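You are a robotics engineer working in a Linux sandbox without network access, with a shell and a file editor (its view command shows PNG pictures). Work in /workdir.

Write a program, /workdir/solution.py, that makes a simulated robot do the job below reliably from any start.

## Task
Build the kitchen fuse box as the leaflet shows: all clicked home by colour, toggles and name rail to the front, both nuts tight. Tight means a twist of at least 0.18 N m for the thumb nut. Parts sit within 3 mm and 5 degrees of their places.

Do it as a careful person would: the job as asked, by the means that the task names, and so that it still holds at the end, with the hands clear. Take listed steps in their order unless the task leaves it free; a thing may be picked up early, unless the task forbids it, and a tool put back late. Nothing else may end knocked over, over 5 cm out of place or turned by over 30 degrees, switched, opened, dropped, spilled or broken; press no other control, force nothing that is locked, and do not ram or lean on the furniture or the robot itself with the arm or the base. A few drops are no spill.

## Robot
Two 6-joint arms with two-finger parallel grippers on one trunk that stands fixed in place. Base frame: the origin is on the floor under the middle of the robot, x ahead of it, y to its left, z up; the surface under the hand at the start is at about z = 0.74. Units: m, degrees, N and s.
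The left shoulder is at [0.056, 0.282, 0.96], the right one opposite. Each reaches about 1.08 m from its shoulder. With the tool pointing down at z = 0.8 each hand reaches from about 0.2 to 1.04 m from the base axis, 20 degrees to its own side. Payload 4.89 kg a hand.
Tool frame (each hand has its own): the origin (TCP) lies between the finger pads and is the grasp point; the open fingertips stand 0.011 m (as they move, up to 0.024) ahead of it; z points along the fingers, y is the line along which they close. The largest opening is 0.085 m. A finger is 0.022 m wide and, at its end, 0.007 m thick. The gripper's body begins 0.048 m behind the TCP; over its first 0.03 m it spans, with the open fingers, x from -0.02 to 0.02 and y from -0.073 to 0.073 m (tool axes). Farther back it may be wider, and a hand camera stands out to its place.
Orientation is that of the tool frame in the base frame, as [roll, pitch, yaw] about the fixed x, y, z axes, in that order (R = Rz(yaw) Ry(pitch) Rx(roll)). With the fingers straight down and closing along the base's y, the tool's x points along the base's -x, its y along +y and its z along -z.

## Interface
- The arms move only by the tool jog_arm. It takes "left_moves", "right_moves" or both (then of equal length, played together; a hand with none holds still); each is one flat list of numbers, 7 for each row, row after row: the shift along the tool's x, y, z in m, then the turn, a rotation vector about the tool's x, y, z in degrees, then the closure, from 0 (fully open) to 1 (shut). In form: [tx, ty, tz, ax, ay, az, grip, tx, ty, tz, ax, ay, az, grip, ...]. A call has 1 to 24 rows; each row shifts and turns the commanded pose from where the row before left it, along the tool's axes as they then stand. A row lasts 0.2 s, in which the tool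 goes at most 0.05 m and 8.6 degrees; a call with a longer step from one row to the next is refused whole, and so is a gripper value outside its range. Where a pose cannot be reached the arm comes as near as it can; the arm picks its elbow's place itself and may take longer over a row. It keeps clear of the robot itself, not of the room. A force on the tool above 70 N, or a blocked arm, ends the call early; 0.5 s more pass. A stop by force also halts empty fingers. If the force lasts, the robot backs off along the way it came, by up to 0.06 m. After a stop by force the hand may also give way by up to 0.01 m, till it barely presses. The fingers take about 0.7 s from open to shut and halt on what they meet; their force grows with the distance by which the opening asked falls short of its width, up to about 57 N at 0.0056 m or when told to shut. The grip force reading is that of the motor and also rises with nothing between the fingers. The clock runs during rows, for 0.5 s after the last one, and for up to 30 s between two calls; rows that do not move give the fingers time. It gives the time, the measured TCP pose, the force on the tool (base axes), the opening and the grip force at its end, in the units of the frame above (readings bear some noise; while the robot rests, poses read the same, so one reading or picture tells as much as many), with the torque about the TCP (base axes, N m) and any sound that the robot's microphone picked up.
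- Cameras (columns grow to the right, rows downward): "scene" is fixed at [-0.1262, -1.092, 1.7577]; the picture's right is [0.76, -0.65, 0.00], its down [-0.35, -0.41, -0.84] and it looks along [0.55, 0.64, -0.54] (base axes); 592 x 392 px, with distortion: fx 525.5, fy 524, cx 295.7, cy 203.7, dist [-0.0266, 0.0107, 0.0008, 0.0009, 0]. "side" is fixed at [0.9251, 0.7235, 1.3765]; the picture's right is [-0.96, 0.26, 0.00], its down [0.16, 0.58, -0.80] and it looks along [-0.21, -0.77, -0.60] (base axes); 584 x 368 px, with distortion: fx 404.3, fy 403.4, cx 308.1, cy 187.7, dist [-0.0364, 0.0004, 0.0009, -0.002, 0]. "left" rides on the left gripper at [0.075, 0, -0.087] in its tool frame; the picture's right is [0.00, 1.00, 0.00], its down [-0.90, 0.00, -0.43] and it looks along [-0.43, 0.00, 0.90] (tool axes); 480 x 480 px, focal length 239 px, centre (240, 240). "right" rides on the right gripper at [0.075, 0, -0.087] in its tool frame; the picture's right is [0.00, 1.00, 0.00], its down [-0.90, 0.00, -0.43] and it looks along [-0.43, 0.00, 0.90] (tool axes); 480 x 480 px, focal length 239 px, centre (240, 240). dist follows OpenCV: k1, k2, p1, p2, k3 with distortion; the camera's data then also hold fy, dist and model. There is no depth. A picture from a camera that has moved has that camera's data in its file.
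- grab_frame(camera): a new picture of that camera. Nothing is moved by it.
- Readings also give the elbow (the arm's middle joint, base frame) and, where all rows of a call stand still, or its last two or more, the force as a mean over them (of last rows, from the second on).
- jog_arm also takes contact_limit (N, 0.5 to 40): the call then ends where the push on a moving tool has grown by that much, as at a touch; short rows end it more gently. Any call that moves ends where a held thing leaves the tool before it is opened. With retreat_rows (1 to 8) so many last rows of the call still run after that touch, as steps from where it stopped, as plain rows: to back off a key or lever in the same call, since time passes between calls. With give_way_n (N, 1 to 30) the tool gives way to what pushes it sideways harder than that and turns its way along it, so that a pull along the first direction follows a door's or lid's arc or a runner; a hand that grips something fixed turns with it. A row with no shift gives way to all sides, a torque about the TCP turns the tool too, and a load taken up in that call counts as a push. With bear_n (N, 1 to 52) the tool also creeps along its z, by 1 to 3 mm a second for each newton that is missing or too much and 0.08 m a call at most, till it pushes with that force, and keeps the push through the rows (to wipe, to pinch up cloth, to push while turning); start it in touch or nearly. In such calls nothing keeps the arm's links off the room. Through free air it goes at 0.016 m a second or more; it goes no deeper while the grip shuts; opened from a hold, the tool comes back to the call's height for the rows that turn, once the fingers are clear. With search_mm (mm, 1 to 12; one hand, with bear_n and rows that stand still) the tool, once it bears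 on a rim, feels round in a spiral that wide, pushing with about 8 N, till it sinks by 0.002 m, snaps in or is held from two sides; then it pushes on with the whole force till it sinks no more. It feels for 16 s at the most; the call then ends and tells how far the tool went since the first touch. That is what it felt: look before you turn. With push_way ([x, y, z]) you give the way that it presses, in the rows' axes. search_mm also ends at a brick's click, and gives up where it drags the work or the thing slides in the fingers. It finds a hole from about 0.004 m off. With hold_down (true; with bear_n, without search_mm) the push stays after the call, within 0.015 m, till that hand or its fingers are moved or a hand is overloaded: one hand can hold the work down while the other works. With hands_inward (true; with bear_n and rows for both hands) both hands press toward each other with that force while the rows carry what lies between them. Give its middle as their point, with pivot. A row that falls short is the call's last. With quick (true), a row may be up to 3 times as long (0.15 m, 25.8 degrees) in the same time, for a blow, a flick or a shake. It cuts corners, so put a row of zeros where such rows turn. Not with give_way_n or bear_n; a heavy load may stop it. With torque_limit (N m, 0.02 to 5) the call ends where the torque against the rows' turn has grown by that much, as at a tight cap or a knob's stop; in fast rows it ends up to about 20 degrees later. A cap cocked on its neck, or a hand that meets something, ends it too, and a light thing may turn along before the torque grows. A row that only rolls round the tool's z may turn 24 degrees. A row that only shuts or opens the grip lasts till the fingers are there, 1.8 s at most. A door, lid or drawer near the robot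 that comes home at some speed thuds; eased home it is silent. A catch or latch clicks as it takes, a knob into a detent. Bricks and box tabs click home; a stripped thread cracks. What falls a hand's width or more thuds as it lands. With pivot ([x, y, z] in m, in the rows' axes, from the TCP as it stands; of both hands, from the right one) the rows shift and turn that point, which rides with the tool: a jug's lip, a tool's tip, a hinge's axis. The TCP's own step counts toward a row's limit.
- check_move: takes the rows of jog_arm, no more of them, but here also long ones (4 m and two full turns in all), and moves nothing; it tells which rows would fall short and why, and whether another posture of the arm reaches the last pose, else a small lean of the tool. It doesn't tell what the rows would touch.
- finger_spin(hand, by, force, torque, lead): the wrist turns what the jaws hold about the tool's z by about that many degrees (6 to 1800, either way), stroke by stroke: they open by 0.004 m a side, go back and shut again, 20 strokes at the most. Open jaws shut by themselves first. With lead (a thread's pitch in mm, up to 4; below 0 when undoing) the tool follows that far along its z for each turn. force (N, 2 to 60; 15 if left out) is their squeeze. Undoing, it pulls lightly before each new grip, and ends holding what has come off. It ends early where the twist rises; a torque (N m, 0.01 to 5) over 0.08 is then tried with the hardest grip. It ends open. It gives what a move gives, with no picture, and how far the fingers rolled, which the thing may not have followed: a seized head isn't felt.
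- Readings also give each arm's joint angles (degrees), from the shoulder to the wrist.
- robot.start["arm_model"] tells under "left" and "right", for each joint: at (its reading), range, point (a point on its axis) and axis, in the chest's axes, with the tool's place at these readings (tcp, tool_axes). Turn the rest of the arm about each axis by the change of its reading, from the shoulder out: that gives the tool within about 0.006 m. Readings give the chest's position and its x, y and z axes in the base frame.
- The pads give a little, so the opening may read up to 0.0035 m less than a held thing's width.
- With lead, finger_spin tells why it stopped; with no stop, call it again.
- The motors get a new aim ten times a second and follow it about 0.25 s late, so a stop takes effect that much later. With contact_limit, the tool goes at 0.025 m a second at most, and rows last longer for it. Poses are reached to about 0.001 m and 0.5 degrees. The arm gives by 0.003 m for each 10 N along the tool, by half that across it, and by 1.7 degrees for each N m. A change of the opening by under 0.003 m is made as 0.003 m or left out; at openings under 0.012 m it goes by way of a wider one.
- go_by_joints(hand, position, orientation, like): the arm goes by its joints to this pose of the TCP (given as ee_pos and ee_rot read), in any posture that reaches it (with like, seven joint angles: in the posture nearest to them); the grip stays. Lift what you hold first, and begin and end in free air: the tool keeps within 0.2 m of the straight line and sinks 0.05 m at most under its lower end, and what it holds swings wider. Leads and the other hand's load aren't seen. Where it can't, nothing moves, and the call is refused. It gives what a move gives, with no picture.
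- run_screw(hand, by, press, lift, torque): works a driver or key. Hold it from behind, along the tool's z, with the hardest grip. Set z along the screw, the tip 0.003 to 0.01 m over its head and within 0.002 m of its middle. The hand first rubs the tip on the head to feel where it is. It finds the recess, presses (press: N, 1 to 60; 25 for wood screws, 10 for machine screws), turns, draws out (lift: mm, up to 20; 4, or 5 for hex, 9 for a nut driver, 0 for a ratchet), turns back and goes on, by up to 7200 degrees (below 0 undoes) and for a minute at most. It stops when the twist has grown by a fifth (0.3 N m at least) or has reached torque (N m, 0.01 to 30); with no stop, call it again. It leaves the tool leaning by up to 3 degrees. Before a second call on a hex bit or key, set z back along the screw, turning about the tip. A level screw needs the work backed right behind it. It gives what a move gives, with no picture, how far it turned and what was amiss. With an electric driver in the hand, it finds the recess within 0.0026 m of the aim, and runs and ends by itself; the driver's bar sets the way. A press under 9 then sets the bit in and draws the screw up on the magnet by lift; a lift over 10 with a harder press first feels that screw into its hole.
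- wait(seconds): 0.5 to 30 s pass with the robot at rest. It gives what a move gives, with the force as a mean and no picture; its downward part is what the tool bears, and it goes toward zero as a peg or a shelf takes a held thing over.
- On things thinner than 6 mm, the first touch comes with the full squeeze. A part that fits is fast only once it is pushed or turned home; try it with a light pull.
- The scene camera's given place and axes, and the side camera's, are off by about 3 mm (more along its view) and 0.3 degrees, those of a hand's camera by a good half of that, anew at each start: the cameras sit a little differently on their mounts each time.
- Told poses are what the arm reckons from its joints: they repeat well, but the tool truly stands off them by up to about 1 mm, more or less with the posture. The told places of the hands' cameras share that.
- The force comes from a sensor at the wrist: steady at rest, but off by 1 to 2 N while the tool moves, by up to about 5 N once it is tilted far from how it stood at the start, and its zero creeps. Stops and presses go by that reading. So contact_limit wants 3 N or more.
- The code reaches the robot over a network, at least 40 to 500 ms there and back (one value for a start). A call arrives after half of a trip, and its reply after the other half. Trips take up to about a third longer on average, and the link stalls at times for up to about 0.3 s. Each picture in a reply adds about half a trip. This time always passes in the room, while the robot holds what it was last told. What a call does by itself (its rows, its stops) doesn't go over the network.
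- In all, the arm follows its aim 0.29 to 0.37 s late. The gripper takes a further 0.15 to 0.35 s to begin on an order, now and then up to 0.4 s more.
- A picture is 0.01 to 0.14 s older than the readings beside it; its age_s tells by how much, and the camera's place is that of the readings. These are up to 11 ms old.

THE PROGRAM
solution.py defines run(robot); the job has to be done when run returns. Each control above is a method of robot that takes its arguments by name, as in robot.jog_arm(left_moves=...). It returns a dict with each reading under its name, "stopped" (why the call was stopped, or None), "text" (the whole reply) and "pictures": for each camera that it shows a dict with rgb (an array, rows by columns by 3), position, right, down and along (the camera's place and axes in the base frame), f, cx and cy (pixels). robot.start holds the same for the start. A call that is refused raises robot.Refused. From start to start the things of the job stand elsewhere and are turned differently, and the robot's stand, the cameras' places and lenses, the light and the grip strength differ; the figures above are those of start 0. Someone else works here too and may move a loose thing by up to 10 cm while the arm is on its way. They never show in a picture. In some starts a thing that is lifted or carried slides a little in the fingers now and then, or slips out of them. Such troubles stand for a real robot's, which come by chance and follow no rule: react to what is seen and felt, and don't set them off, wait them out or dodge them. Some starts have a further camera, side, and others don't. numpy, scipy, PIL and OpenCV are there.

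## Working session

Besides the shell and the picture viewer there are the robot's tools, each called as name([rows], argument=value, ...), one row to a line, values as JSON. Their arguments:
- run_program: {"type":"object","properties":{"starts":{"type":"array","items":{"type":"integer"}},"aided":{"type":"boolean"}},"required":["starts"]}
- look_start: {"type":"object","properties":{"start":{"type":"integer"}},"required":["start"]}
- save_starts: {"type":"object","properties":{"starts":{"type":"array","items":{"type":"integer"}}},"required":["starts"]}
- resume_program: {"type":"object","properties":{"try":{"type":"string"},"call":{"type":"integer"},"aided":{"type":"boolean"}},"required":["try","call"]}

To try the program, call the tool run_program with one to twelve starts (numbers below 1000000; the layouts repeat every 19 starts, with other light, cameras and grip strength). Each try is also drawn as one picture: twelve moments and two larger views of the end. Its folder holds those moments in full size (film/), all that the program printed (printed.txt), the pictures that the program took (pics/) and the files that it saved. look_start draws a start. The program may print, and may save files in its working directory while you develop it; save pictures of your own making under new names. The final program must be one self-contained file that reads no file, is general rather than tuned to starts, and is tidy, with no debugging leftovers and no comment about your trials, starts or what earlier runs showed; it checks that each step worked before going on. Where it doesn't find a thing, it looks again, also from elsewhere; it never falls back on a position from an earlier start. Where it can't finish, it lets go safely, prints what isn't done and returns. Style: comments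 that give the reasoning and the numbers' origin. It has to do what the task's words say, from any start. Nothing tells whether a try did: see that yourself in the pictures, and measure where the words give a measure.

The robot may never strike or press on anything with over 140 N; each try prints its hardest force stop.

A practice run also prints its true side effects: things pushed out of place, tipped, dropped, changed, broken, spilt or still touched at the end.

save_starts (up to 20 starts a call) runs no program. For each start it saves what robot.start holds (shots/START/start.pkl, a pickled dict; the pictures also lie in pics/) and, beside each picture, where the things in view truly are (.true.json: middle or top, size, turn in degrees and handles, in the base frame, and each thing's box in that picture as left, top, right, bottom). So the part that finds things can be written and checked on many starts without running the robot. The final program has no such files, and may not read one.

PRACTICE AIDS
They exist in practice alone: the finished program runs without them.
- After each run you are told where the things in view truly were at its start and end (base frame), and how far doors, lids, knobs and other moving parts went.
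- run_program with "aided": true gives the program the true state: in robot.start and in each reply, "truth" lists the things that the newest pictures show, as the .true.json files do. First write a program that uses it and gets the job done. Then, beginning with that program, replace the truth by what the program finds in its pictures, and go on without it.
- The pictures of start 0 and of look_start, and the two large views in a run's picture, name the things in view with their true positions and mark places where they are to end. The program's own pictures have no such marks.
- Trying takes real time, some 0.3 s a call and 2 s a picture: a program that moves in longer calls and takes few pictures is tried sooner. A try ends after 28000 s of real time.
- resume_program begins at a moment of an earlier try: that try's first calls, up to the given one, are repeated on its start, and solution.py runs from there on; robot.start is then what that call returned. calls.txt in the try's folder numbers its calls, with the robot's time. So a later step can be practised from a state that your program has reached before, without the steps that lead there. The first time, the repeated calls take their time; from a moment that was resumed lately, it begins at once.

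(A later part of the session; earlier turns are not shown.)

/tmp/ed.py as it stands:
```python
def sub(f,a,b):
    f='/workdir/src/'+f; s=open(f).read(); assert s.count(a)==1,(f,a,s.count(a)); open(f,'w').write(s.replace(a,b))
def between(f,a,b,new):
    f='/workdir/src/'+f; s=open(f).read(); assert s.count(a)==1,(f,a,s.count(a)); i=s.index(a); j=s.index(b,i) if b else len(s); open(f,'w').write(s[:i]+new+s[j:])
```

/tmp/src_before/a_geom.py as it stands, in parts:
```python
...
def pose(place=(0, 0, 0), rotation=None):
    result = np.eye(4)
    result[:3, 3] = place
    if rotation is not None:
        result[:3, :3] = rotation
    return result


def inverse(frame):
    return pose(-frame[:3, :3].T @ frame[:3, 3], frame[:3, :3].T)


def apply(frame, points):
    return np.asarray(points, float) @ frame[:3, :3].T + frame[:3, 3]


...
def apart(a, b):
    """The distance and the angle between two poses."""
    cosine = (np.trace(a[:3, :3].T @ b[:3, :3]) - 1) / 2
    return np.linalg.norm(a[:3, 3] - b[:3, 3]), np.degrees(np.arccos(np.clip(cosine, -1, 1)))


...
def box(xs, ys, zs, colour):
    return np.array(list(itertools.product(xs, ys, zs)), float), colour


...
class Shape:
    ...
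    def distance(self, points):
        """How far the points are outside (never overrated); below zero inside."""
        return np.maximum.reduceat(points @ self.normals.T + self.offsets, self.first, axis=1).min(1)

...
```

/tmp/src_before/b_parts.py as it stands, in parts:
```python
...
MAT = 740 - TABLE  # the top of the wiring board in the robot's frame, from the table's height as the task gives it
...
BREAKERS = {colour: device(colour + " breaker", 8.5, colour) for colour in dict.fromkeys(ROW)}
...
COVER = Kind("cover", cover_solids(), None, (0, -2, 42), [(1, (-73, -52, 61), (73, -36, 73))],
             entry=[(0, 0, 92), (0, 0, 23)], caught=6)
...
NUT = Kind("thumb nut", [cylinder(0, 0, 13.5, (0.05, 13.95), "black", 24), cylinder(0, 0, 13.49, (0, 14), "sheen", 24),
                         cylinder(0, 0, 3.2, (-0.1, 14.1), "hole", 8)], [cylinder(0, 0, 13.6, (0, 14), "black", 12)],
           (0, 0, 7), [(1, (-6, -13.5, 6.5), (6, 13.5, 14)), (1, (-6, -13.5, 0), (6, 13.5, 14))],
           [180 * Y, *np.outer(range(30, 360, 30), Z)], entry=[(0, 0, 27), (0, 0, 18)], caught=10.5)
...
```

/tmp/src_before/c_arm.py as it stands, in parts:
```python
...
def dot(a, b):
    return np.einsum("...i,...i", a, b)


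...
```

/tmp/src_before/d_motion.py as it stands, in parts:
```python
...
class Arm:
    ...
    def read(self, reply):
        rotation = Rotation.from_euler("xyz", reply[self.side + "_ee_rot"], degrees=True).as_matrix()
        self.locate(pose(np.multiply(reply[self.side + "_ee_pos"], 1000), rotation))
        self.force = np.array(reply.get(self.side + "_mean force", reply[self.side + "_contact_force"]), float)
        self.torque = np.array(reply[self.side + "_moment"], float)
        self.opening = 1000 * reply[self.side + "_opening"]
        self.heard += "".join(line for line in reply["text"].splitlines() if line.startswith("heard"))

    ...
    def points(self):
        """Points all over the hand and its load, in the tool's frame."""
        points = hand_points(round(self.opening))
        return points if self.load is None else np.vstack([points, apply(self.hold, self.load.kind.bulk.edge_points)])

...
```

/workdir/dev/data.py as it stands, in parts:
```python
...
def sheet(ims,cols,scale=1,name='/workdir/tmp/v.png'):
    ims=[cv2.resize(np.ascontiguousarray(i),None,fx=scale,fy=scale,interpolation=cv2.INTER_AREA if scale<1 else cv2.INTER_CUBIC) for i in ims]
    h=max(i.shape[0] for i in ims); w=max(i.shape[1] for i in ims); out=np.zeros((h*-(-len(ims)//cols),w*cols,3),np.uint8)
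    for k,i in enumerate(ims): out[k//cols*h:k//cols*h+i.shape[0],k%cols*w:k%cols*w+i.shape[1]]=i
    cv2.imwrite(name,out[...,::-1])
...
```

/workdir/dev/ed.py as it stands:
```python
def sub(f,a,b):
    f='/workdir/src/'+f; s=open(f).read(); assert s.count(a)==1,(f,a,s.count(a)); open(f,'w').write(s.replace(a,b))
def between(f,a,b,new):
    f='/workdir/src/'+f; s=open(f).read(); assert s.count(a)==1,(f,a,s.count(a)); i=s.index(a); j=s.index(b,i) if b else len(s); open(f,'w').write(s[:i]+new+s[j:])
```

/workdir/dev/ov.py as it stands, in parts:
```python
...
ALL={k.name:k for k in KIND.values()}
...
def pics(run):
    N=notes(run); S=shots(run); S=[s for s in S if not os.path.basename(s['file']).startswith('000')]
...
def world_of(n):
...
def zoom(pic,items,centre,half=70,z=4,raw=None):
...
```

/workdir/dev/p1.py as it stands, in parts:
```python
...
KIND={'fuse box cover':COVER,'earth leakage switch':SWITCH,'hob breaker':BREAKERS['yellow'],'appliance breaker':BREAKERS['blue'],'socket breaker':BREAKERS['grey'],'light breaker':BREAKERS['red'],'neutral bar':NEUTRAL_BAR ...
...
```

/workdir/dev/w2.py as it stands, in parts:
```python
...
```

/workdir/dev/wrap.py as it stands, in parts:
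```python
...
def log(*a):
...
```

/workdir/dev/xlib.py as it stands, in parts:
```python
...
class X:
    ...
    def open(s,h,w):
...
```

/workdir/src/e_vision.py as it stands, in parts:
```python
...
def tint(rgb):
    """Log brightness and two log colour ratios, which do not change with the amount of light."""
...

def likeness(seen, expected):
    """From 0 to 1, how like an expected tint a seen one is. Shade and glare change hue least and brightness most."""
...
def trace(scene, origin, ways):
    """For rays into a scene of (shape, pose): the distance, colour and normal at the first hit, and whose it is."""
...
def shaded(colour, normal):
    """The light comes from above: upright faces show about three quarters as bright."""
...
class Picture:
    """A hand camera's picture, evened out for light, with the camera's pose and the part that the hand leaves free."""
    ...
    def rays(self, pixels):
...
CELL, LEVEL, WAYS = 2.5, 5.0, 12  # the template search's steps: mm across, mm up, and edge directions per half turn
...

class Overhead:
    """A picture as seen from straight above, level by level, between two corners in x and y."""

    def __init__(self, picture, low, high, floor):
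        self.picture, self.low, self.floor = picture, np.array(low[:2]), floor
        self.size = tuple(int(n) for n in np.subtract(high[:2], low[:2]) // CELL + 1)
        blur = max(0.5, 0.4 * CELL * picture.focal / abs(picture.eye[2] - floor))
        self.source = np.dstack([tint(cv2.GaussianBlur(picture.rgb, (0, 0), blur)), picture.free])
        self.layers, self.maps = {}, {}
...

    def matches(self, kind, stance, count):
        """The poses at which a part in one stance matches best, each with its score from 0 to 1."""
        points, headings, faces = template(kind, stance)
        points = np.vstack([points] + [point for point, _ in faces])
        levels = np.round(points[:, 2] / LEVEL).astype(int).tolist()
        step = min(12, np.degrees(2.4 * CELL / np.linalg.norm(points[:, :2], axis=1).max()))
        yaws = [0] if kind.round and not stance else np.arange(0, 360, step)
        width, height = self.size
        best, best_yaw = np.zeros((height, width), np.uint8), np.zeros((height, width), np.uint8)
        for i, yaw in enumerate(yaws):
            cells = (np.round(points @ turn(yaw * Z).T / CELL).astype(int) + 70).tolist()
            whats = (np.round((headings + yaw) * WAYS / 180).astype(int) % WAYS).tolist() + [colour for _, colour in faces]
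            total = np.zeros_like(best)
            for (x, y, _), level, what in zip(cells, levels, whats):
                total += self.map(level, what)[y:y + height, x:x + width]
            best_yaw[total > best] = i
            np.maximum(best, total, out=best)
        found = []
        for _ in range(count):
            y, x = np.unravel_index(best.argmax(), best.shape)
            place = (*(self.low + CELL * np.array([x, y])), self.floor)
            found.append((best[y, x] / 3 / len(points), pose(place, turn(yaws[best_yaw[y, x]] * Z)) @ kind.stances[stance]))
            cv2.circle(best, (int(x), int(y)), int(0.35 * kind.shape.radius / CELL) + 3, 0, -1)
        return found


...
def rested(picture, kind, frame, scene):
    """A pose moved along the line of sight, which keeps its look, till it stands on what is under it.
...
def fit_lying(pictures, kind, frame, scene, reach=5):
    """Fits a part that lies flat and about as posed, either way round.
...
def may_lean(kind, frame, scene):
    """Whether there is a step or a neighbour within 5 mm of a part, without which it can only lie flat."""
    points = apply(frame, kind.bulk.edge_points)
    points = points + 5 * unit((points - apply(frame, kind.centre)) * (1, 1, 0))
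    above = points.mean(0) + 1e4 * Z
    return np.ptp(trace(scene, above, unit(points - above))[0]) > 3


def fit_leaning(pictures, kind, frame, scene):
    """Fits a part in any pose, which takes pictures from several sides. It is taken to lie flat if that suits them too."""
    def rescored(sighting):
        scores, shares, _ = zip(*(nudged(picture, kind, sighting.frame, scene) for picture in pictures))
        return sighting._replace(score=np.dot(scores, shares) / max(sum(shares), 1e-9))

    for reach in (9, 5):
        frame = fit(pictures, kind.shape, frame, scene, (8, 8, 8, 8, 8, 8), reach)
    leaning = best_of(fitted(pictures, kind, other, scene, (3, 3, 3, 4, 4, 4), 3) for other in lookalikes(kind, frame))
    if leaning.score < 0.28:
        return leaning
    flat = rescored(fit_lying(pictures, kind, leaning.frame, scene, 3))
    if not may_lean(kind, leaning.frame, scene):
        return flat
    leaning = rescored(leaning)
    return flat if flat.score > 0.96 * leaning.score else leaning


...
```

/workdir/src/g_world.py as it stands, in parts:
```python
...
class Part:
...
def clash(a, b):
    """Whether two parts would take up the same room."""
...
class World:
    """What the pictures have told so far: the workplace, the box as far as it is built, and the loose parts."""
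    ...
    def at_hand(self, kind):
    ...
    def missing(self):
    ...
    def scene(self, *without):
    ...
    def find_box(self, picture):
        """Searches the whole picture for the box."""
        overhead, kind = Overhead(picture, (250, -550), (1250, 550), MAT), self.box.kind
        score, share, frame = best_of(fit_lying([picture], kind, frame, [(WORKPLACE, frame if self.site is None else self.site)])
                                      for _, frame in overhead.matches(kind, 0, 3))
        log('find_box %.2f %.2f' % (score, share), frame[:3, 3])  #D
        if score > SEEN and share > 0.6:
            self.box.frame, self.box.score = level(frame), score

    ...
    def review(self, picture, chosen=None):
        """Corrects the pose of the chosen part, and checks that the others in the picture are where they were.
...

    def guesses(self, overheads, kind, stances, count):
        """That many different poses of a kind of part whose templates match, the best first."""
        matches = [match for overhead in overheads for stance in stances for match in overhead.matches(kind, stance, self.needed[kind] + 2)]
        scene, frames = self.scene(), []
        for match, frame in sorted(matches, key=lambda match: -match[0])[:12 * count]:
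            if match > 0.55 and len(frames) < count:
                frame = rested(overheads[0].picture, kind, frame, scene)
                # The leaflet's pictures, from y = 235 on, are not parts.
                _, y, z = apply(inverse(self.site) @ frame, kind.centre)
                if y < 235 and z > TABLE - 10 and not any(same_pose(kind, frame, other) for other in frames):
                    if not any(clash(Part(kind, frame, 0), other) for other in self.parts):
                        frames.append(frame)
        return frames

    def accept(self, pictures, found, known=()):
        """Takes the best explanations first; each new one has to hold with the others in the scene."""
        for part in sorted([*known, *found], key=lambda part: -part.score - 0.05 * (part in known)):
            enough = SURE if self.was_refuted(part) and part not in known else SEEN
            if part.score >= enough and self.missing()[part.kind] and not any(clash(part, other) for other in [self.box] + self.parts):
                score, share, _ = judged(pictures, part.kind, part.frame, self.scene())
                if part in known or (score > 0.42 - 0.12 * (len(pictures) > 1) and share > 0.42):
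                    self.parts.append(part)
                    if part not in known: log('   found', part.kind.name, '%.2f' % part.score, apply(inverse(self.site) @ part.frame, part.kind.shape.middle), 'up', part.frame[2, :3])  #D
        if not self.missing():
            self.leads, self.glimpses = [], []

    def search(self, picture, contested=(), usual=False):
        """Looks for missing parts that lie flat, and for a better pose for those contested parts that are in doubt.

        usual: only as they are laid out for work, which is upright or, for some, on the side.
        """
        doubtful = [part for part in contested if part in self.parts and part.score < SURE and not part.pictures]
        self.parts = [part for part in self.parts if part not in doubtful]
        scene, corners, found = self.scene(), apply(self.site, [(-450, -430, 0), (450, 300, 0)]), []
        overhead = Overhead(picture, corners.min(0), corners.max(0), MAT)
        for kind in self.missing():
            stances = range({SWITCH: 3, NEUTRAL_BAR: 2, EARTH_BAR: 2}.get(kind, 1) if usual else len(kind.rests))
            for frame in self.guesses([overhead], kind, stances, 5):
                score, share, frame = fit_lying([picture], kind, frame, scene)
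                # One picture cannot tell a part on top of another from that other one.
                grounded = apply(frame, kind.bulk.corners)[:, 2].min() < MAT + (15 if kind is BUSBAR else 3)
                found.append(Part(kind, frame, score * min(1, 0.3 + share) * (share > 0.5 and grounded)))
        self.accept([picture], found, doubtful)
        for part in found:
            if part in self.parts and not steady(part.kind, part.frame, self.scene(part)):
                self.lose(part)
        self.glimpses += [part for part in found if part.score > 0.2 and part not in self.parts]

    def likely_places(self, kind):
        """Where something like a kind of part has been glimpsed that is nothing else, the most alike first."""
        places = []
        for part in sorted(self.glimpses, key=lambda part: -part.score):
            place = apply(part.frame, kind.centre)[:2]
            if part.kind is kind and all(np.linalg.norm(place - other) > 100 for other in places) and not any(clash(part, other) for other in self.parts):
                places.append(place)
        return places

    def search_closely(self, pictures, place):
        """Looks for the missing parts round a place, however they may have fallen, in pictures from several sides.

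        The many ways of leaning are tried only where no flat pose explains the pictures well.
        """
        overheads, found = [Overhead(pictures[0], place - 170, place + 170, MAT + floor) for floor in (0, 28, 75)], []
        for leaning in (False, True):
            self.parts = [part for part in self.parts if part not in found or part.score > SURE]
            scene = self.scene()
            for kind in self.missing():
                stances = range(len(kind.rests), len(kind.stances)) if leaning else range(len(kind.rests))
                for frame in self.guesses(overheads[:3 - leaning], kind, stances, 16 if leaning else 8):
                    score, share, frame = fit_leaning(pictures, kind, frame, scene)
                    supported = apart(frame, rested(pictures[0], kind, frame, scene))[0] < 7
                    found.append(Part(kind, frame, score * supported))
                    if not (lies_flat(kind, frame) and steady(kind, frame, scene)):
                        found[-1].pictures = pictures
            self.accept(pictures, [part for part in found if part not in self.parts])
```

```bash
cd /workdir/dev; cat > w3.py <<'E'
# replay the inspections of runs with the present code
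from ov import *
import re
data.LAST["log"]=lambda *a:None
for run in sys.argv[1:]:
    P=pics(run); last=[]; seen=[]
    for line in open(f'/workdir/runs/{run}/log.txt'):
        m=re.search(r' pic (\d+)',line)
        if m: last.append(int(m.group(1)))
        m=re.search(r'inspect \[(.*)\] (\d)',line)
        if not m: continue
        ks=last[-int(m.group(2)):]; n=P[ks[0]][0]; w=world_of(n); xy=np.array(m.group(1).split(),float); place=apply(w.site,(*xy,0))[:2]
        if any(np.linalg.norm(xy-s)<5 for s in seen): continue
        seen.append(xy)
        pc=[Picture(P[k][1],P[k][0]['mount'],P[k][0]['opening']) for k in ks]; t=time.time()
        w.review(pc[0]); miss=dict(w.missing()); before=list(w.parts); w.search_closely(pc,place)
        T=[(KIND[t['name']],np.array(t['centre'])*1000,t['tilt']) for k in ks for t in P[k][0]['truth'] or [] if t['name'] in KIND]
        out=f'{run[4:]} {ks[0]} {xy.round()} miss {[k.name[:8] for k in miss]}'
        for p in w.parts:
            if p in before: continue
            c=[(np.linalg.norm(apply(p.frame,p.kind.shape.middle)-c),tl) for k,c,tl in T if k is p.kind]; d,tl=min(c) if c else (-1,-1)
            out+=f' [{p.kind.name[:8]} {p.score:.2f} d{d:.0f} tilt {np.degrees(np.arccos(p.frame[2,2].clip(-1,1))):.0f}/{tl:.0f}{"*" if p.pictures else ""}]'
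        for k in w.missing():
            c={tuple(apply(inverse(w.site),c).round()[:3].tolist())+(round(tl),) for kk,c,tl in T if kk is k and np.linalg.norm(c[:2]-place)<200 and all(np.linalg.norm(apply(p.frame,k.shape.middle)-c)>8 for p in w.at_hand(k))}
            if c: out+=f' MISSED {k.name} {list(c)[:1]}'
        print(out,'%.0fs'%(time.time()-t),flush=True)
E
export OMP_NUM_THREADS=1 OPENBLAS_NUM_THREADS=1; (timeout 560 python w3.py 011_start{77,79,81,82} > /tmp/pa.txt 2>&1 &  timeout 560 python w3.py 011_start{83,88,89,92,94} > /tmp/pb.txt 2>&1; wait); cat /tmp/pa.txt /tmp/pb.txt | sed 's/  */ /g'
```

```text
start77 8 [-189. -101.] miss ['thumb nu'] [thumb nu 0.77 d1 tilt 0/0] 5s
start77 18 [-149. -150.] miss ['busbar'] [busbar 0.66 d1 tilt 25/20*] 8s
start77 24 [-0. -0.] miss ['cover', 'thumb nu'] MISSED cover [(-61.0, 5.0, 65.0, 2)] MISSED thumb nut [(-199.0, -22.0, 7.0, 0)] 85s
start77 28 [-198. -21.] miss ['cover', 'thumb nu'] MISSED cover [(-61.0, 5.0, 65.0, 2)] MISSED thumb nut [(-199.0, -22.0, 7.0, 0)] 68s
start77 55 [-159. 193.] miss ['earth ba', 'thumb nu'] [earth ba 0.74 d2 tilt 90/90] 10s
start79 8 [ -30. -149.] miss ['earth le'] MISSED earth leakage switch [(39.0, -160.0, 32.0, 10)] 31s
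start79 21 [-186. -23.] miss ['earth le'] 26s
start79 26 [ 38. -167.] miss ['earth le'] [earth le 0.82 d1 tilt 10/10*] 10s
start79 35 [ 170. -106.] miss ['yellow b', 'blue bre'] MISSED yellow breaker [(247.0, -16.0, 36.0, 23)] MISSED blue breaker [(272.0, -51.0, 37.0, 4)] 63s
start79 39 [268. -50.] miss ['blue bre'] [blue bre 0.75 d0 tilt 4/4*] 6s
start79 57 [270. -61.] miss ['blue bre'] [blue bre 0.75 d1 tilt 4/4*] 6s
start79 61 [ 215. -147.] miss ['blue bre'] [blue bre 0.77 d0 tilt 4/4*] 28s
start81 7 [-161. 199.] miss ['earth ba'] [earth ba 0.72 d4 tilt 90/90*] 4s
start81 12 [-153. 43.] miss ['cover', 'thumb nu'] [cover 0.83 d2 tilt 4/5*] MISSED thumb nut [(-192.0, -40.0, 7.0, 0)] 28s
start81 16 [-190. -39.] miss ['thumb nu'] [thumb nu 0.67 d2 tilt 0/0] 5s
start81 26 [-122. -9.] miss ['thumb nu'] [thumb nu 0.73 d1 tilt 0/0] 3s
start81 42 [160. -30.] miss ['thumb nu'] [thumb nu 0.73 d2 tilt 0/0] 3s
start82 9 [ -5. -145.] miss ['earth ba'] [earth ba 0.71 d1 tilt 72/75*] 6s
start82 20 [180. -60.] miss ['neutral '] [neutral 0.76 d1 tilt 90/90] 3s
start82 32 [ -31. -150.] miss ['earth le'] [earth le 0.46 d8 tilt 130/10] 39s
start82 38 [ -5. -157.] miss ['earth le'] [earth le 0.82 d1 tilt 10/10*] 9s
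start83 9 [ 151. -226.] miss ['neutral '] [neutral 0.68 d1 tilt 90/90] 3s
start83 26 [281. -38.] miss ['blue bre'] [blue bre 0.75 d2 tilt 0/0] 6s
start83 31 [ 150. -219.] miss ['earth le'] [earth le 0.81 d2 tilt 90/90] 5s
start88 8 [231. -3.] miss ['yellow b'] [yellow b 0.74 d2 tilt 0/0] 7s
start88 17 [137. -43.] miss ['blue bre'] MISSED blue breaker [(152.0, 23.0, 36.0, 0)] 42s
start88 30 [ 14. -99.] miss ['blue bre'] MISSED blue breaker [(26.0, -165.0, 32.0, 10)] 44s
start88 34 [-189. -102.] miss ['blue bre', 'thumb nu'] [thumb nu 0.79 d1 tilt 0/0] 38s
start88 47 [-191. -32.] miss ['blue bre', 'thumb nu'] [thumb nu 0.78 d1 tilt 0/0] MISSED blue breaker [(-9.0, -3.0, 63.0, 0)] 32s
start88 52 [ 26. -163.] miss ['blue bre'] MISSED blue breaker [(26.0, -165.0, 32.0, 10)] 38s
start88 56 [ 324. -148.] miss ['blue bre'] 19s
start88 60 [250. 15.] miss ['blue bre'] 42s
start89 8 [-51. -97.] miss ['earth le'] 30s
start89 16 [ 318. -165.] miss ['earth le'] 20s
start92 9 [ -67. -135.] miss ['earth le'] [earth le 0.82 d2 tilt 90/90*] 8s
start92 15 [ -0. -224.] miss ['neutral '] [neutral 0.61 d1 tilt 90/90] 17s
start92 47 [ 20. -210.] miss ['earth ba'] [earth ba 0.67 d1 tilt 0/0] 2s
start92 57 [-48. -97.] miss ['earth le'] MISSED earth leakage switch [(-48.0, -155.0, 32.0, 10)] 35s
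start94 15 [-150. -225.] miss ['earth ba', 'cover', 'thumb nu'] [cover 0.83 d2 tilt 3/3*] [thumb nu 0.71 d1 tilt 180/0] MISSED earth bar [(-4.0, -217.0, -4.0, 90)] 28s
start94 19 [-192. -102.] miss ['earth ba'] 10s
start94 23 [ -7. -220.] miss ['earth ba', 'thumb nu'] [earth ba 0.61 d3 tilt 87/90*] [thumb nu 0.55 d6 tilt 90/0] 30s
```

```bash
cd /workdir/dev; cat > w4.py <<'E'
# why is a part missed: w4.py run:firstpic:x:y:kind
from ov import *
data.LAST["log"]=lambda *a:None
ims=[]
for spec in sys.argv[1:]:
    run,k0,x,y,name=spec.split(':'); P=pics(run); ks=range(int(k0),int(k0)+4); n=P[ks[0]][0]; w=world_of(n); place=apply(w.site,(float(x),float(y),0))[:2]
    kind=next(k for nm,k in ALL.items() if nm.startswith(name)); pc=[Picture(P[k][1],P[k][0]['mount'],P[k][0]['opening']) for k in ks]; w.review(pc[0])
    T=[np.array(t['centre'])*1000 for k in ks for t in P[k][0]['truth'] if KIND.get(t['name']) is kind]
    T=[c for c in T if all(np.linalg.norm(apply(p.frame,kind.shape.middle)-c)>8 for p in w.at_hand(kind))]; c=min(T,key=lambda c:np.linalg.norm(c[:2]-place))
    ovs=[Overhead(pc[0],place-170,place+170,MAT+f) for f in (0,28,75)]; scene=w.scene(); print(spec,apply(inverse(w.site),c).round()); best=None
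    for leaning in (False,True):
        st=range(len(kind.rests),len(kind.stances)) if leaning else range(len(kind.rests))
        M=sorted([m for o in ovs[:3-leaning] for s in st for m in o.matches(kind,s,w.needed[kind]+2)],key=lambda m:-m[0])
        d=[np.linalg.norm((apply(f,kind.shape.middle)-c)[:2]) for s,f in M]
        print('  top %.2f'%M[0][0],'near ranks',[(i,round(M[i][0],2),round(d[i]),round(np.degrees(np.arccos(M[i][1][2,2])))) for i in range(len(M)) if d[i]<12][:4])
        for i,f in enumerate(w.guesses(ovs[:3-leaning],kind,st,16 if leaning else 8)):
            d0=np.linalg.norm(apply(f,kind.shape.middle)-c)
            if d0<25:
                r=fit_leaning(pc,kind,f,scene); sup=apart(r.frame,rested(pc[0],kind,r.frame,scene))[0]
                print('   g%d d%.0f tilt %.0f -> %.2f sh %.2f d%.0f tilt %.0f sup %.0f'%(i,d0,np.degrees(np.arccos(f[2,2])),r.score,r.share,np.linalg.norm(apply(r.frame,kind.shape.middle)-c),np.degrees(np.arccos(min(1,r.frame[2,2]))),sup),[o.kind.name for o in [w.box]+w.parts if clash(Part(kind,r.frame,0),o)])
                if best is None or r.score>best.score: best=r
    hf=30 if kind is NUT else 120 if kind is COVER else 60
    ims+=[zoom(p,[(kind.shape,best.frame,scene,(255,0,255))] if best else [],c,half=hf,z=120/hf) for p in pc[:2]]
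sheet(ims,4)
E
export OMP_NUM_THREADS=1 OPENBLAS_NUM_THREADS=1; python w4.py 011_start88:52:26:-163:blue 011_start88:17:137:-43:blue 011_start92:57:-48:-97:earth\ l 011_start79:8:-30:-149:earth\ l 011_start77:28:-198:-21:thumb 011_start77:24:0:0:cover 2>&1 | sed 's/np.float64//g'
```

```text
011_start88:52:26:-163:blue [  26. -165.   32.]
  top 0.88 near ranks [(16, (0.68), 5, 0), (24, (0.67), 11, 90), (30, (0.64), 6, 90), (31, (0.62), 2, 90)]
  top 0.79 near ranks [(68, (0.69), 2, 13), (78, (0.69), 4, 101), (115, (0.65), 3, 19), (117, (0.65), 3, 20)]
011_start88:17:137:-43:blue [152.  23.  36.]
  top 0.91 near ranks [(12, (0.76), 3, 0), (42, (0.68), 11, 0)]
  top 0.84 near ranks [(33, (0.74), 8, 73), (46, (0.73), 10, 85), (82, (0.71), 6, 155), (89, (0.7), 2, 113)]
011_start92:57:-48:-97:earth l [ -48. -155.   32.]
  top 0.95 near ranks [(19, (0.88), 9, 90), (23, (0.86), 4, 90), (25, (0.85), 8, 130), (29, (0.81), 6, 0)]
  top 0.99 near ranks [(268, (0.8), 1, 13), (271, (0.8), 9, 103), (340, (0.78), 2, 61), (350, (0.78), 5, 27)]
011_start79:8:-30:-149:earth l [  39. -160.   32.]
  top 0.93 near ranks [(30, (0.78), 5, 0), (38, (0.75), 11, 0), (40, (0.74), 1, 90), (48, (0.72), 11, 90)]
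  top 0.98 near ranks [(44, (0.93), 10, 170), (49, (0.92), 11, 165), (55, (0.91), 8, 109), (57, (0.9), 7, 106)]
011_start77:28:-198:-21:thumb [-199.  -22.    7.]
  top 0.96 near ranks [(7, (0.84), 2, 90), (9, (0.83), 4, 90), (11, (0.79), 8, 90), (12, (0.78), 2, 0)]
   g6 d6 tilt 90 -> 0.34 sh 1.00 d7 tilt 90 sup 0 []
   g7 d6 tilt 90 -> 0.33 sh 1.00 d7 tilt 90 sup 0 []
  top 0.97 near ranks [(26, (0.9), 2, 79), (30, (0.89), 1, 75), (31, (0.89), 1, 84), (47, (0.88), 1, 99)]
   g11 d7 tilt 79 -> 0.33 sh 1.00 d7 tilt 90 sup 0 []
   g12 d7 tilt 75 -> 0.31 sh 1.00 d6 tilt 90 sup 0 []
011_start77:24:0:0:cover [-61.   5.  65.]
  top 0.87 near ranks [(0, (0.87), 3, 0), (1, (0.77), 9, 174), (2, (0.74), 9, 0), (4, (0.72), 9, 174)]
   g0 d4 tilt 0 -> 0.85 sh 0.98 d2 tilt 2 sup 4 ['base']
   g1 d16 tilt 174 -> 0.18 sh 0.93 d13 tilt 171 sup 6 ['base']
   g2 d15 tilt 0 -> 0.85 sh 0.98 d2 tilt 2 sup 4 ['base']
   g3 d17 tilt 174 -> 0.16 sh 0.96 d14 tilt 172 sup 9 ['base']
  top 0.83 near ranks [(0, (0.83), 10, 165), (4, (0.77), 10, 170), (5, (0.76), 8, 13), (8, (0.76), 7, 174)]
   g0 d18 tilt 165 -> 0.16 sh 0.95 d18 tilt 164 sup 2 ['base']
   g1 d14 tilt 174 -> 0.20 sh 0.98 d13 tilt 174 sup 8 ['base']
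   g2 d23 tilt 167 -> 0.16 sh 0.94 d27 tilt 169 sup 4 ['base']
   g4 d15 tilt 170 -> 0.17 sh 0.92 d14 tilt 169 sup 8 ['base']
   g5 d17 tilt 13 -> 0.22 sh 0.98 d15 tilt 10 sup 1 ['base']
   g8 d6 tilt 174 -> 0.19 sh 0.94 d9 tilt 174 sup 4 ['base']
   g11 d8 tilt 10 -> 0.85 sh 0.98 d2 tilt 2 sup 4 ['base']
   g13 d16 tilt 167 -> 0.22 sh 0.85 d15 tilt 167 sup 0 ['base']
   g14 d7 tilt 17 -> 0.25 sh 0.99 d8 tilt 16 sup 2 []
```

View /workdir/tmp/v.png

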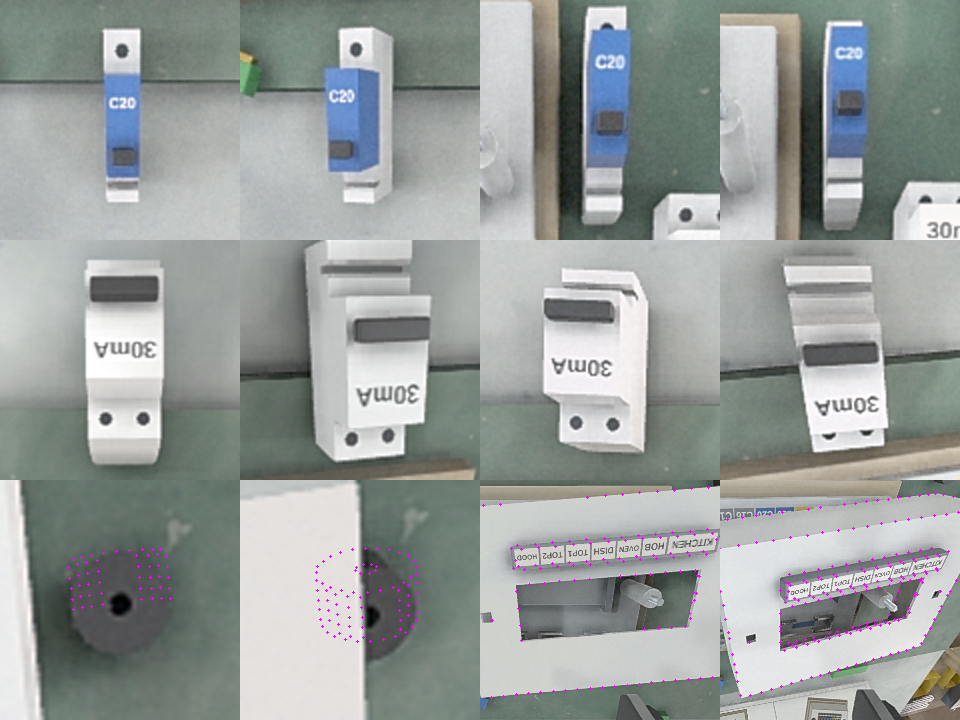

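```bash
cd /workdir/dev; python - <<'E'
from ed import *
between('e_vision.py','class Overhead:','    def matches(','''def explained(picture, scene):
    """Which of a picture's pixels have the colour that the known scene gives them, and which lie at one of its edges."""
    size = picture.free.shape[::-1]
    pixels = np.stack(np.meshgrid(*(np.arange(1, n, 3) for n in size)), -1)
    _, colour, normal, owner = trace(scene, picture.eye, picture.rays(pixels.reshape(-1, 2)))
    expected = tint(shaded(colour, normal)).reshape(*pixels.shape[:2], 3).astype(np.float32)
    same = (likeness(tint(picture.smooth[1::3, 1::3]), expected) > 0.4) & (owner >= 0).reshape(pixels.shape[:2])
    edge = cv2.morphologyEx(expected, cv2.MORPH_GRADIENT, np.ones((3, 3))).max(2) > 0.1
    return [cv2.resize(mask.astype(np.float32), size) for mask in (same, edge)]


class Overhead:
    """A picture as seen from straight above, level by level, between two corners in x and y.

    What the known scene explains does not speak for a new part, or matches on the box would crowd out all others.
    """

    def __init__(self, picture, low, high, scene):
        self.picture, self.low = picture, np.array(low[:2])
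        self.size = tuple(int(n) for n in np.subtract(high[:2], low[:2]) // CELL + 1)
        blur = max(0.5, 0.4 * CELL * picture.focal / abs(picture.eye[2] - MAT))
        self.sources = tint(cv2.GaussianBlur(picture.rgb, (0, 0), blur)), np.dstack([picture.free, *explained(picture, scene)])
        self.layers, self.maps = {}, {}

    def layer(self, level):
        """At one height: the tints, what is hidden or explained, and the edges' strength and doubled direction."""
        if level not in self.layers:
            picture = self.picture
            corner = np.array([*self.low, MAT + level * LEVEL])
            to_camera = picture.camera[:3, :3].T @ np.stack([CELL * X, CELL * Y, corner - picture.eye], 1)
            lens = np.array([[picture.focal, 0, picture.centre[0]], [0, picture.focal, picture.centre[1]], [0, 0, 1]])
            tints, masks = (cv2.warpPerspective(source, lens @ to_camera, self.size, flags=cv2.INTER_LINEAR | cv2.WARP_INVERSE_MAP) for source in self.sources)
            ahead = np.add.outer(to_camera[2, 1] * np.arange(self.size[1]), to_camera[2, 0] * np.arange(self.size[0])) + to_camera[2, 2] > 0
            hidden = cv2.erode(masks[..., 0] * ahead, np.ones((3, 3))) < 0.99
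            dx, dy = (cv2.Sobel(tints, cv2.CV_32F, *order, scale=0.25) for order in ((1, 0), (0, 1)))
            power = dot(dx, dx) + dot(dy, dy) + 1e-6
            strength = np.minimum(np.tanh(power / 0.02), 1 - 0.65 * masks[..., 2])
            self.layers[level] = tints, hidden, 1 - 0.65 * masks[..., 1], strength, (dot(dy, dy) - dot(dx, dx)) / power, -2 * dot(dx, dy) / power
        return self.layers[level]

    def map(self, level, what):
        """From 0 to 3, how well each cell suits an edge (what: its direction's number) or a face (what: its colour)."""
        if (level, what) not in self.maps:
            tints, hidden, novelty, strength, cosine, sine = self.layer(level)
            if isinstance(what, tuple):
                suits = np.minimum(likeness(tints, tint(np.float32(what))), novelty)
            else:
                along = np.maximum(np.float32(np.cos(2 * np.pi * what / WAYS)) * cosine + np.float32(np.sin(2 * np.pi * what / WAYS)) * sine, 0)
                suits = cv2.dilate(strength * along ** 2, cv2.getStructuringElement(cv2.MORPH_CROSS, (3, 3)))
            suits = (3.49 * suits + 0.3).astype(np.uint8)
            suits[hidden] = 1
            self.maps[level, what] = np.pad(suits, 70)
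        return self.maps[level, what]

''')
sub('e_vision.py','''    def matches(self, kind, stance, count):
        """The poses at which a part in one stance matches best, each with its score from 0 to 1."""''','''    def matches(self, kind, stance, count, floor=0):
        """The poses at which a part in one stance, that high over the mat, matches best, each with its score from 0 to 1."""''')
sub('e_vision.py','np.round(points[:, 2] / LEVEL)','np.round((points[:, 2] + floor) / LEVEL)')
sub('e_vision.py','''np.array([x, y])), self.floor)''','''np.array([x, y])), MAT + floor)''')
sub('g_world.py','Overhead(picture, (250, -550), (1250, 550), MAT), self.box.kind','Overhead(picture, (250, -550), (1250, 550), []), self.box.kind')
sub('g_world.py','''    def guesses(self, overheads, kind, stances, count):''','''    def guesses(self, overhead, kind, stances, floors, count):''')
sub('g_world.py','''[match for overhead in overheads for stance in stances for match in overhead.matches(kind, stance, self.needed[kind] + 2)]''','''[match for floor in floors for stance in stances for match in overhead.matches(kind, stance, self.needed[kind] + 2, floor)]''')
sub('g_world.py','if match > 0.55 and len','if match > 0.45 and len')
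sub('g_world.py','rested(overheads[0].picture, kind','rested(overhead.picture, kind')
sub('g_world.py','corners.max(0), MAT)','corners.max(0), scene)')
sub('g_world.py','self.guesses([overhead], kind, stances, 5)','self.guesses(overhead, kind, stances, [0], 5)')
sub('g_world.py','''        overheads, found = [Overhead(pictures[0], place - 170, place + 170, MAT + floor) for floor in (0, 28, 75)], []
''','''        overhead, found = Overhead(pictures[0], place - 170, place + 170, self.scene()), []
''')
sub('g_world.py','self.guesses(overheads[:3 - leaning], kind, stances, 16 if leaning else 8)','self.guesses(overhead, kind, stances, (-5, 25, 75)[:3 - leaning], 16 if leaning else 10)')
sub('g_world.py','any(clash(part, other) for other in [self.box] + self.parts)','any(clash(part, other) for other in self.parts)')
s=open('w4.py').read()
s=s.replace('ovs=[Overhead(pc[0],place-170,place+170,MAT+f) for f in (0,28,75)]','ov=Overhead(pc[0],place-170,place+170,w.scene()); F=(-5,25,75)').replace('for o in ovs[:3-leaning] for s in st for m in o.matches(kind,s,w.needed[kind]+2)','for fl in F[:3-leaning] for s in st for m in ov.matches(kind,s,w.needed[kind]+2,fl)').replace('w.guesses(ovs[:3-leaning],kind,st,16 if leaning else 8)','w.guesses(ov,kind,st,F[:3-leaning],16 if leaning else 10)').replace('[w.box]+w.parts if','w.parts if')
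open('w4.py','w').write(s)
s=open('w3.py').read()
s=s.replace("np.linalg.norm(c[:2]-place)<200 and","np.linalg.norm(c[:2]-place)<200 and w.box.kind.bulk.distance(apply(inverse(w.box.frame),c[None]))[0]>-2 and")
open('w3.py','w').write(s)
E
export OMP_NUM_THREADS=1 OPENBLAS_NUM_THREADS=1; (timeout 560 python w3.py 011_start{77,79,81,82} > /tmp/pa.txt 2>&1 &  timeout 560 python w3.py 011_start{83,88,89,92,94} > /tmp/pb.txt 2>&1; wait); cat /tmp/pa.txt /tmp/pb.txt | sed 's/  */ /g'
```

```text
start77 8 [-189. -101.] miss ['thumb nu'] [thumb nu 0.77 d1 tilt 0/0] 5s
start77 18 [-149. -150.] miss ['busbar'] [busbar 0.68 d2 tilt 19/20*] 10s
start77 24 [-0. -0.] miss ['cover', 'thumb nu'] [cover 0.85 d2 tilt 2/2*] MISSED thumb nut [(-199.0, -22.0, 7.0, 0)] 33s
start77 28 [-198. -21.] miss ['cover', 'thumb nu'] [cover 0.77 d1 tilt 2/2*] [thumb nu 0.71 d1 tilt 0/0] 29s
start77 55 [-159. 193.] miss ['earth ba', 'thumb nu'] [earth ba 0.75 d2 tilt 90/90] 7s
start79 8 [ -30. -149.] miss ['earth le'] [earth le 0.74 d1 tilt 10/10*] 56s
start79 21 [-186. -23.] miss ['earth le'] 32s
start79 26 [ 38. -167.] miss ['earth le'] [earth le 0.82 d1 tilt 10/10*] 19s
start79 35 [ 170. -106.] miss ['yellow b', 'blue bre'] MISSED yellow breaker [(247.0, -16.0, 36.0, 23)] MISSED blue breaker [(272.0, -51.0, 37.0, 4)] 51s
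start79 39 [268. -50.] miss ['blue bre'] [blue bre 0.75 d0 tilt 4/4*] 7s
start79 57 [270. -61.] miss ['blue bre'] [blue bre 0.75 d1 tilt 4/4*] 9s
start79 61 [ 215. -147.] miss ['blue bre'] [blue bre 0.77 d0 tilt 4/4*] 8s
start81 7 [-161. 199.] miss ['earth ba'] [earth ba 0.71 d2 tilt 90/90*] 6s
start81 12 [-153. 43.] miss ['cover', 'thumb nu'] [cover 0.83 d2 tilt 4/5*] MISSED thumb nut [(-192.0, -40.0, 7.0, 0)] 29s
start81 16 [-190. -39.] miss ['thumb nu'] [thumb nu 0.68 d2 tilt 0/0] 5s
start81 26 [-122. -9.] miss ['thumb nu'] [thumb nu 0.73 d1 tilt 0/0] 5s
start81 42 [160. -30.] miss ['thumb nu'] [thumb nu 0.73 d2 tilt 0/0] 5s
start82 9 [ -5. -145.] miss ['earth ba'] [earth ba 0.71 d1 tilt 72/75*] 9s
start82 20 [180. -60.] miss ['neutral '] [neutral 0.76 d1 tilt 90/90] 6s
start82 32 [ -31. -150.] miss ['earth le'] [earth le 0.79 d1 tilt 10/10*] 21s
start82 38 [ -5. -157.] miss ['earth le'] [earth le 0.82 d1 tilt 10/10*] 21s
start83 9 [ 151. -226.] miss ['neutral '] [neutral 0.68 d1 tilt 90/90] 5s
start83 26 [281. -38.] miss ['blue bre'] [blue bre 0.75 d2 tilt 0/0] 7s
start83 31 [ 150. -219.] miss ['earth le'] [earth le 0.81 d2 tilt 90/90] 7s
start88 8 [231. -3.] miss ['yellow b'] [yellow b 0.74 d2 tilt 0/0] 8s
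start88 17 [137. -43.] miss ['blue bre'] [blue bre 0.75 d1 tilt 0/0] 14s
start88 30 [ 14. -99.] miss ['blue bre'] [blue bre 0.73 d1 tilt 11/10*] 15s
start88 34 [-189. -102.] miss ['blue bre', 'thumb nu'] [thumb nu 0.79 d1 tilt 0/0] 33s
start88 47 [-191. -32.] miss ['blue bre', 'thumb nu'] [thumb nu 0.78 d1 tilt 0/0] 33s
start88 52 [ 26. -163.] miss ['blue bre'] [blue bre 0.75 d1 tilt 11/10*] 14s
start88 56 [ 324. -148.] miss ['blue bre'] 20s
start88 60 [250. 15.] miss ['blue bre'] 24s
start89 8 [-51. -97.] miss ['earth le'] 33s
start89 16 [ 318. -165.] miss ['earth le'] 21s
start92 9 [ -67. -135.] miss ['earth le'] [earth le 0.82 d2 tilt 90/90*] 10s
start92 15 [ -0. -224.] miss ['neutral '] [neutral 0.61 d1 tilt 90/90] 17s
start92 47 [ 20. -210.] miss ['earth ba'] [earth ba 0.67 d1 tilt 0/0] 4s
start92 57 [-48. -97.] miss ['earth le'] [earth le 0.82 d2 tilt 10/10*] 52s
start94 15 [-150. -225.] miss ['earth ba', 'cover', 'thumb nu'] [cover 0.83 d2 tilt 3/3*] [thumb nu 0.69 d1 tilt 0/0] MISSED earth bar [(-4.0, -217.0, -4.0, 90)] 29s
start94 19 [-192. -102.] miss ['earth ba'] 12s
start94 23 [ -7. -220.] miss ['earth ba', 'thumb nu'] [earth ba 0.61 d3 tilt 87/90*] [thumb nu 0.53 d6 tilt 90/0] 28s
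```

```bash
cd /workdir/dev; export OMP_NUM_THREADS=1 OPENBLAS_NUM_THREADS=1; (python w4.py 011_start79:35:170:-106:yellow 011_start79:35:170:-106:blue 011_start92:57:-48:-97:earth\ l 2>&1 | sed 's/np.float64//g' > /tmp/pa.txt & python w2.py $(cd ../runs; ls -d 011_start*  | grep -v png) > /tmp/pb.txt 2>&1; wait); cat /tmp/pa.txt /tmp/pb.txt | sed 's/array//g; s/  */ /g'
```

```text
011_start79:35:170:-106:yellow [247. -16. 36.]
 top 0.72 near ranks [(3, (0.69), 9, 90), (5, (0.67), 4, 90), (7, (0.66), 6, 0), (12, (0.63), 9, 90)]
 g4 d16 tilt 90 -> 0.14 sh 0.94 d14 tilt 90 sup 15 []
 g5 d8 tilt 0 -> 0.25 sh 0.99 d8 tilt 8 sup 1 []
 g8 d22 tilt 130 -> 0.12 sh 1.00 d22 tilt 134 sup 2 []
 g9 d15 tilt 90 -> 0.17 sh 0.95 d11 tilt 89 sup 2 []
 top 0.83 near ranks [(1, (0.83), 11, 155), (3, (0.79), 5, 123), (5, (0.76), 8, 134), (7, (0.75), 7, 118)]
 g0 d13 tilt 161 -> 0.27 sh 1.00 d21 tilt 159 sup 8 []
 g1 d11 tilt 155 -> 0.25 sh 1.00 d23 tilt 149 sup 9 []
 g2 d7 tilt 123 -> 0.21 sh 0.99 d5 tilt 125 sup 1 []
 g3 d12 tilt 134 -> 0.22 sh 1.00 d4 tilt 132 sup 11 []
 g4 d13 tilt 118 -> 0.22 sh 0.99 d11 tilt 118 sup 20 []
 g5 d18 tilt 98 -> 0.22 sh 0.99 d14 tilt 98 sup 3 []
 g6 d18 tilt 75 -> 0.15 sh 1.00 d20 tilt 80 sup 5 []
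 g7 d7 tilt 161 -> 0.18 sh 0.97 d11 tilt 165 sup 9 []
 g8 d15 tilt 85 -> 0.15 sh 0.99 d20 tilt 83 sup 6 []
 g9 d2 tilt 29 -> 0.24 sh 0.98 d1 tilt 0 sup 0 []
 g10 d13 tilt 160 -> 0.25 sh 0.92 d43 tilt 161 sup 35 []
 g11 d15 tilt 107 -> 0.21 sh 1.00 d10 tilt 115 sup 9 []
 g12 d25 tilt 73 -> 0.13 sh 0.99 d20 tilt 68 sup 9 []
 g13 d16 tilt 76 -> 0.23 sh 0.98 d16 tilt 77 sup 2 []
 g14 d14 tilt 148 -> 0.24 sh 0.94 d27 tilt 153 sup 27 []
 g15 d6 tilt 135 -> 0.22 sh 0.97 d11 tilt 124 sup 3 []
011_start79:35:170:-106:blue [272. -51. 37.]
 top 0.72 near ranks [(1, (0.66), 2, 0), (8, (0.62), 9, 90), (10, (0.6), 6, 90), (12, (0.59), 5, 90)]
 g1 d2 tilt 0 -> 0.45 sh 1.00 d1 tilt 0 sup 0 []
 g3 d20 tilt 90 -> 0.21 sh 1.00 d20 tilt 81 sup 2 []
 g4 d20 tilt 90 -> 0.22 sh 1.00 d18 tilt 81 sup 4 []
 g9 d7 tilt 90 -> 0.21 sh 1.00 d10 tilt 89 sup 3 []
 top 0.75 near ranks [(0, (0.75), 3, 155), (1, (0.74), 4, 15), (2, (0.72), 6, 75), (3, (0.71), 4, 161)]
 g0 d5 tilt 155 -> 0.14 sh 0.99 d8 tilt 153 sup 8 []
 g1 d6 tilt 15 -> 0.27 sh 1.00 d7 tilt 9 sup 3 []
 g2 d11 tilt 75 -> 0.20 sh 0.99 d3 tilt 77 sup 8 []
 g3 d5 tilt 161 -> 0.12 sh 1.00 d9 tilt 163 sup 4 []
 g6 d16 tilt 109 -> 0.14 sh 1.00 d21 tilt 109 sup 13 []
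 g7 d11 tilt 20 -> 0.19 sh 0.99 d11 tilt 22 sup 1 []
 g8 d19 tilt 80 -> 0.16 sh 1.00 d19 tilt 80 sup 1 []
 g9 d4 tilt 106 -> 0.15 sh 1.00 d14 tilt 105 sup 12 []
 g10 d7 tilt 85 -> 0.22 sh 1.00 d9 tilt 88 sup 1 []
 g11 d20 tilt 99 -> 0.12 sh 1.00 d21 tilt 99 sup 2 []
 g13 d10 tilt 134 -> 0.16 sh 1.00 d6 tilt 139 sup 4 []
011_start92:57:-48:-97:earth l [ -48. -155. 32.]
 top 0.71 near ranks [(0, (0.71), 12, 90), (1, (0.69), 12, 168), (2, (0.66), 6, 0), (3, (0.66), 3, 90)]
 g0 d15 tilt 90 -> 0.38 sh 1.00 d16 tilt 83 sup 1 []
 g1 d13 tilt 168 -> 0.39 sh 1.00 d6 tilt 172 sup 4 []
 g2 d8 tilt 0 -> 0.23 sh 1.00 d9 tilt 1 sup 2 []
 g3 d9 tilt 90 -> 0.31 sh 1.00 d2 tilt 88 sup 9 []
 g4 d12 tilt 130 -> 0.37 sh 1.00 d14 tilt 133 sup 4 []
 g5 d12 tilt 130 -> 0.40 sh 1.00 d12 tilt 130 sup 0 []
 g7 d18 tilt 168 -> 0.40 sh 1.00 d15 tilt 168 sup 0 []
 g9 d24 tilt 168 -> 0.39 sh 1.00 d26 tilt 168 sup 0 []
 top 0.69 near ranks [(0, (0.69), 1, 101), (1, (0.66), 3, 157), (3, (0.66), 3, 13), (4, (0.65), 4, 113)]
 g0 d3 tilt 101 -> 0.44 sh 1.00 d4 tilt 104 sup 8 []
 g1 d5 tilt 157 -> 0.48 sh 1.00 d11 tilt 161 sup 14 []
 g3 d3 tilt 13 -> 0.82 sh 1.00 d2 tilt 10 sup 1 []
 g6 d8 tilt 111 -> 0.48 sh 0.98 d12 tilt 108 sup 16 []
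 g7 d13 tilt 152 -> 0.40 sh 1.00 d16 tilt 149 sup 5 []
 g8 d21 tilt 153 -> 0.27 sh 1.00 d24 tilt 155 sup 3 []
 g9 d18 tilt 174 -> 0.38 sh 1.00 d19 tilt 177 sup 5 []
 g11 d19 tilt 80 -> 0.30 sh 1.00 d12 tilt 90 sup 0 []
 g12 d17 tilt 155 -> 0.25 sh 1.00 d16 tilt 157 sup 2 []
 g14 d12 tilt 121 -> 0.40 sh 1.00 d12 tilt 130 sup 0 []
 g15 d4 tilt 167 -> 0.44 sh 1.00 d9 tilt 168 sup 0 []
011_start76 box 0.73 [ 0.9 -2.4] m5 m2 m1 ['grey breaker'] 0 [[([353.5, -16.7])]] 13s
011_start77 box 0.78 [ 0.9 -0.1] m6 m2 m1 [earth bar 0.49 d1] ['grey breaker'] 0 [[]] 11s
011_start78 box 0.81 [0.4 1.1] m5 m2 m0 [yellow breaker 0.62 d0] [] 0 [] 10s
011_start79 box 0.80 [-0. -1.1] m6 m2 m0 [neutral bar 0.62 d1] [] 0 [] 10s
011_start81 box 0.82 [-0.1 -1.9] m5 m2 m1 ['earth bar'] 1 [[([-161. , 198.6])]] 8s
011_start82 box 0.83 [-0.1 -0.9] m6 m4 m2 ['earth bar', 'grey breaker'] 0 [[([ -1.5, -148. ])], [([354.8, -17.4])]] 12s
011_start83 box 0.75 [-0.6 -0.4] m6 m1 ['busbar'] 0 [[]] 7s
011_start85 box 0.63 [ 0.8 -0. ] m6 m2 m1 ['grey breaker'] 0 [[]] 9s
011_start88 box 0.76 [ 2.5 -0.1] m5 m2 m1 [earth bar 0.56 d1] ['busbar'] 0 [[([-275.8, -72.5])]] 9s
011_start89 box 0.78 [0.5 0.7] m4 m1 m0 [] 0 [] 9s
011_start92 box 0.82 [-1.4 2.4] m5 m3 m1 ['earth leakage switch'] 0 [[]] 12s
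011_start94 box 0.69 [ 0.4 -0.8] m4 m1 m0 [earth bar 0.61 d3] [] 0 [] 10s
```

```bash
cd /workdir/dev; python - <<'E'
from ed import *
sub('e_vision.py','''    flat = rescored(fit_lying(pictures, kind, leaning.frame, scene, 3))
    if not may_lean(kind, leaning.frame, scene):
        return flat
    leaning = rescored(leaning)
    return flat if flat.score > 0.96 * leaning.score else leaning
''','''    flat, leaning = rescored(fit_lying(pictures, kind, leaning.frame, scene, 3)), rescored(leaning)
    return flat if flat.score > (0.96 if may_lean(kind, leaning.frame, scene) else 0.75) * leaning.score else leaning
''')
sub('e_vision.py','''"""Whether there is a step or a neighbour within 5 mm of a part, without which it can only lie flat."""''','''"""Whether a step or a neighbour is known within 5 mm of a part, for it to lean on."""''')
E
cat > /tmp/m8.py <<'E'
import sys; sys.path.insert(0,'/workdir/dev')
from ov import *
data.LAST["log"]=lambda *a:None
ims=[]
for run in ['011_start76','011_start77','011_start85']:
    P=pics(run); w=World(); L=int(run.split('start')[1])%19
    ks=[k for k in sorted(P) if not P[k][0]['load'] and P[k][0]['opening']>84 and P[k][0]['t']<32][:4]
    pc=[Picture(P[k][1],P[k][0]['mount'],85) for k in ks]
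    w.find_box(pc[0]); w.site=w.box.frame; K=BREAKERS['grey']; scene=w.scene(); corners=apply(w.site, [(-450, -430, 0), (450, 300, 0)])
    ov=Overhead(pc[1],corners.min(0),corners.max(0),scene)
    print(run,[(round(s,2),apply(inverse(w.site),f[:3,3]).round()[:2].tolist()) for s,f in ov.matches(K,0,8)])
    for c in ((260,80,0),(375,-50,0)):
        r=fit_lying([pc[1]],K,w.site@pose(c),scene); print('  ',round(r.score,2),round(r.share,2))
    same,edge=explained(pc[1],scene); im=pc[1].rgb.clip(0,255).astype(np.uint8); im[...,0]=np.where(same>0.5,im[...,0]//3,im[...,0]); im[...,2]=np.where(edge>0.5,255,im[...,2]); ims.append(im)
sheet(ims,3,0.7)
E
export OMP_NUM_THREADS=1 OPENBLAS_NUM_THREADS=1; python /tmp/m8.py | sed 's/np.float64//g'
```

```text
011_start76 [((0.86), [258.0, 79.0]), ((0.63), [361.0, -43.0]), ((0.62), [351.0, -13.0]), ((0.61), [266.0, -48.0]), ((0.56), [191.0, 79.0]), ((0.55), [261.0, 54.0]), ((0.53), [328.0, 80.0]), ((0.53), [318.0, -50.0])]
   0.71 1.0
   0.72 1.0
011_start77 [((0.86), [260.0, 80.0]), ((0.62), [360.0, -43.0]), ((0.61), [267.0, -48.0]), ((0.59), [350.0, -15.0]), ((0.56), [192.0, 77.0]), ((0.56), [260.0, 52.0]), ((0.55), [305.0, -13.0]), ((0.53), [330.0, 77.0])]
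   0.8 1.0
   0.76 1.0
011_start85 [((0.85), [260.0, 79.0]), ((0.64), [360.0, -46.0]), ((0.63), [352.0, -21.0]), ((0.63), [270.0, -51.0]), ((0.6), [262.0, 54.0]), ((0.58), [300.0, -19.0]), ((0.56), [354.0, -76.0]), ((0.54), [320.0, -51.0])]
   0.81 1.0
   0.76 1.0
```

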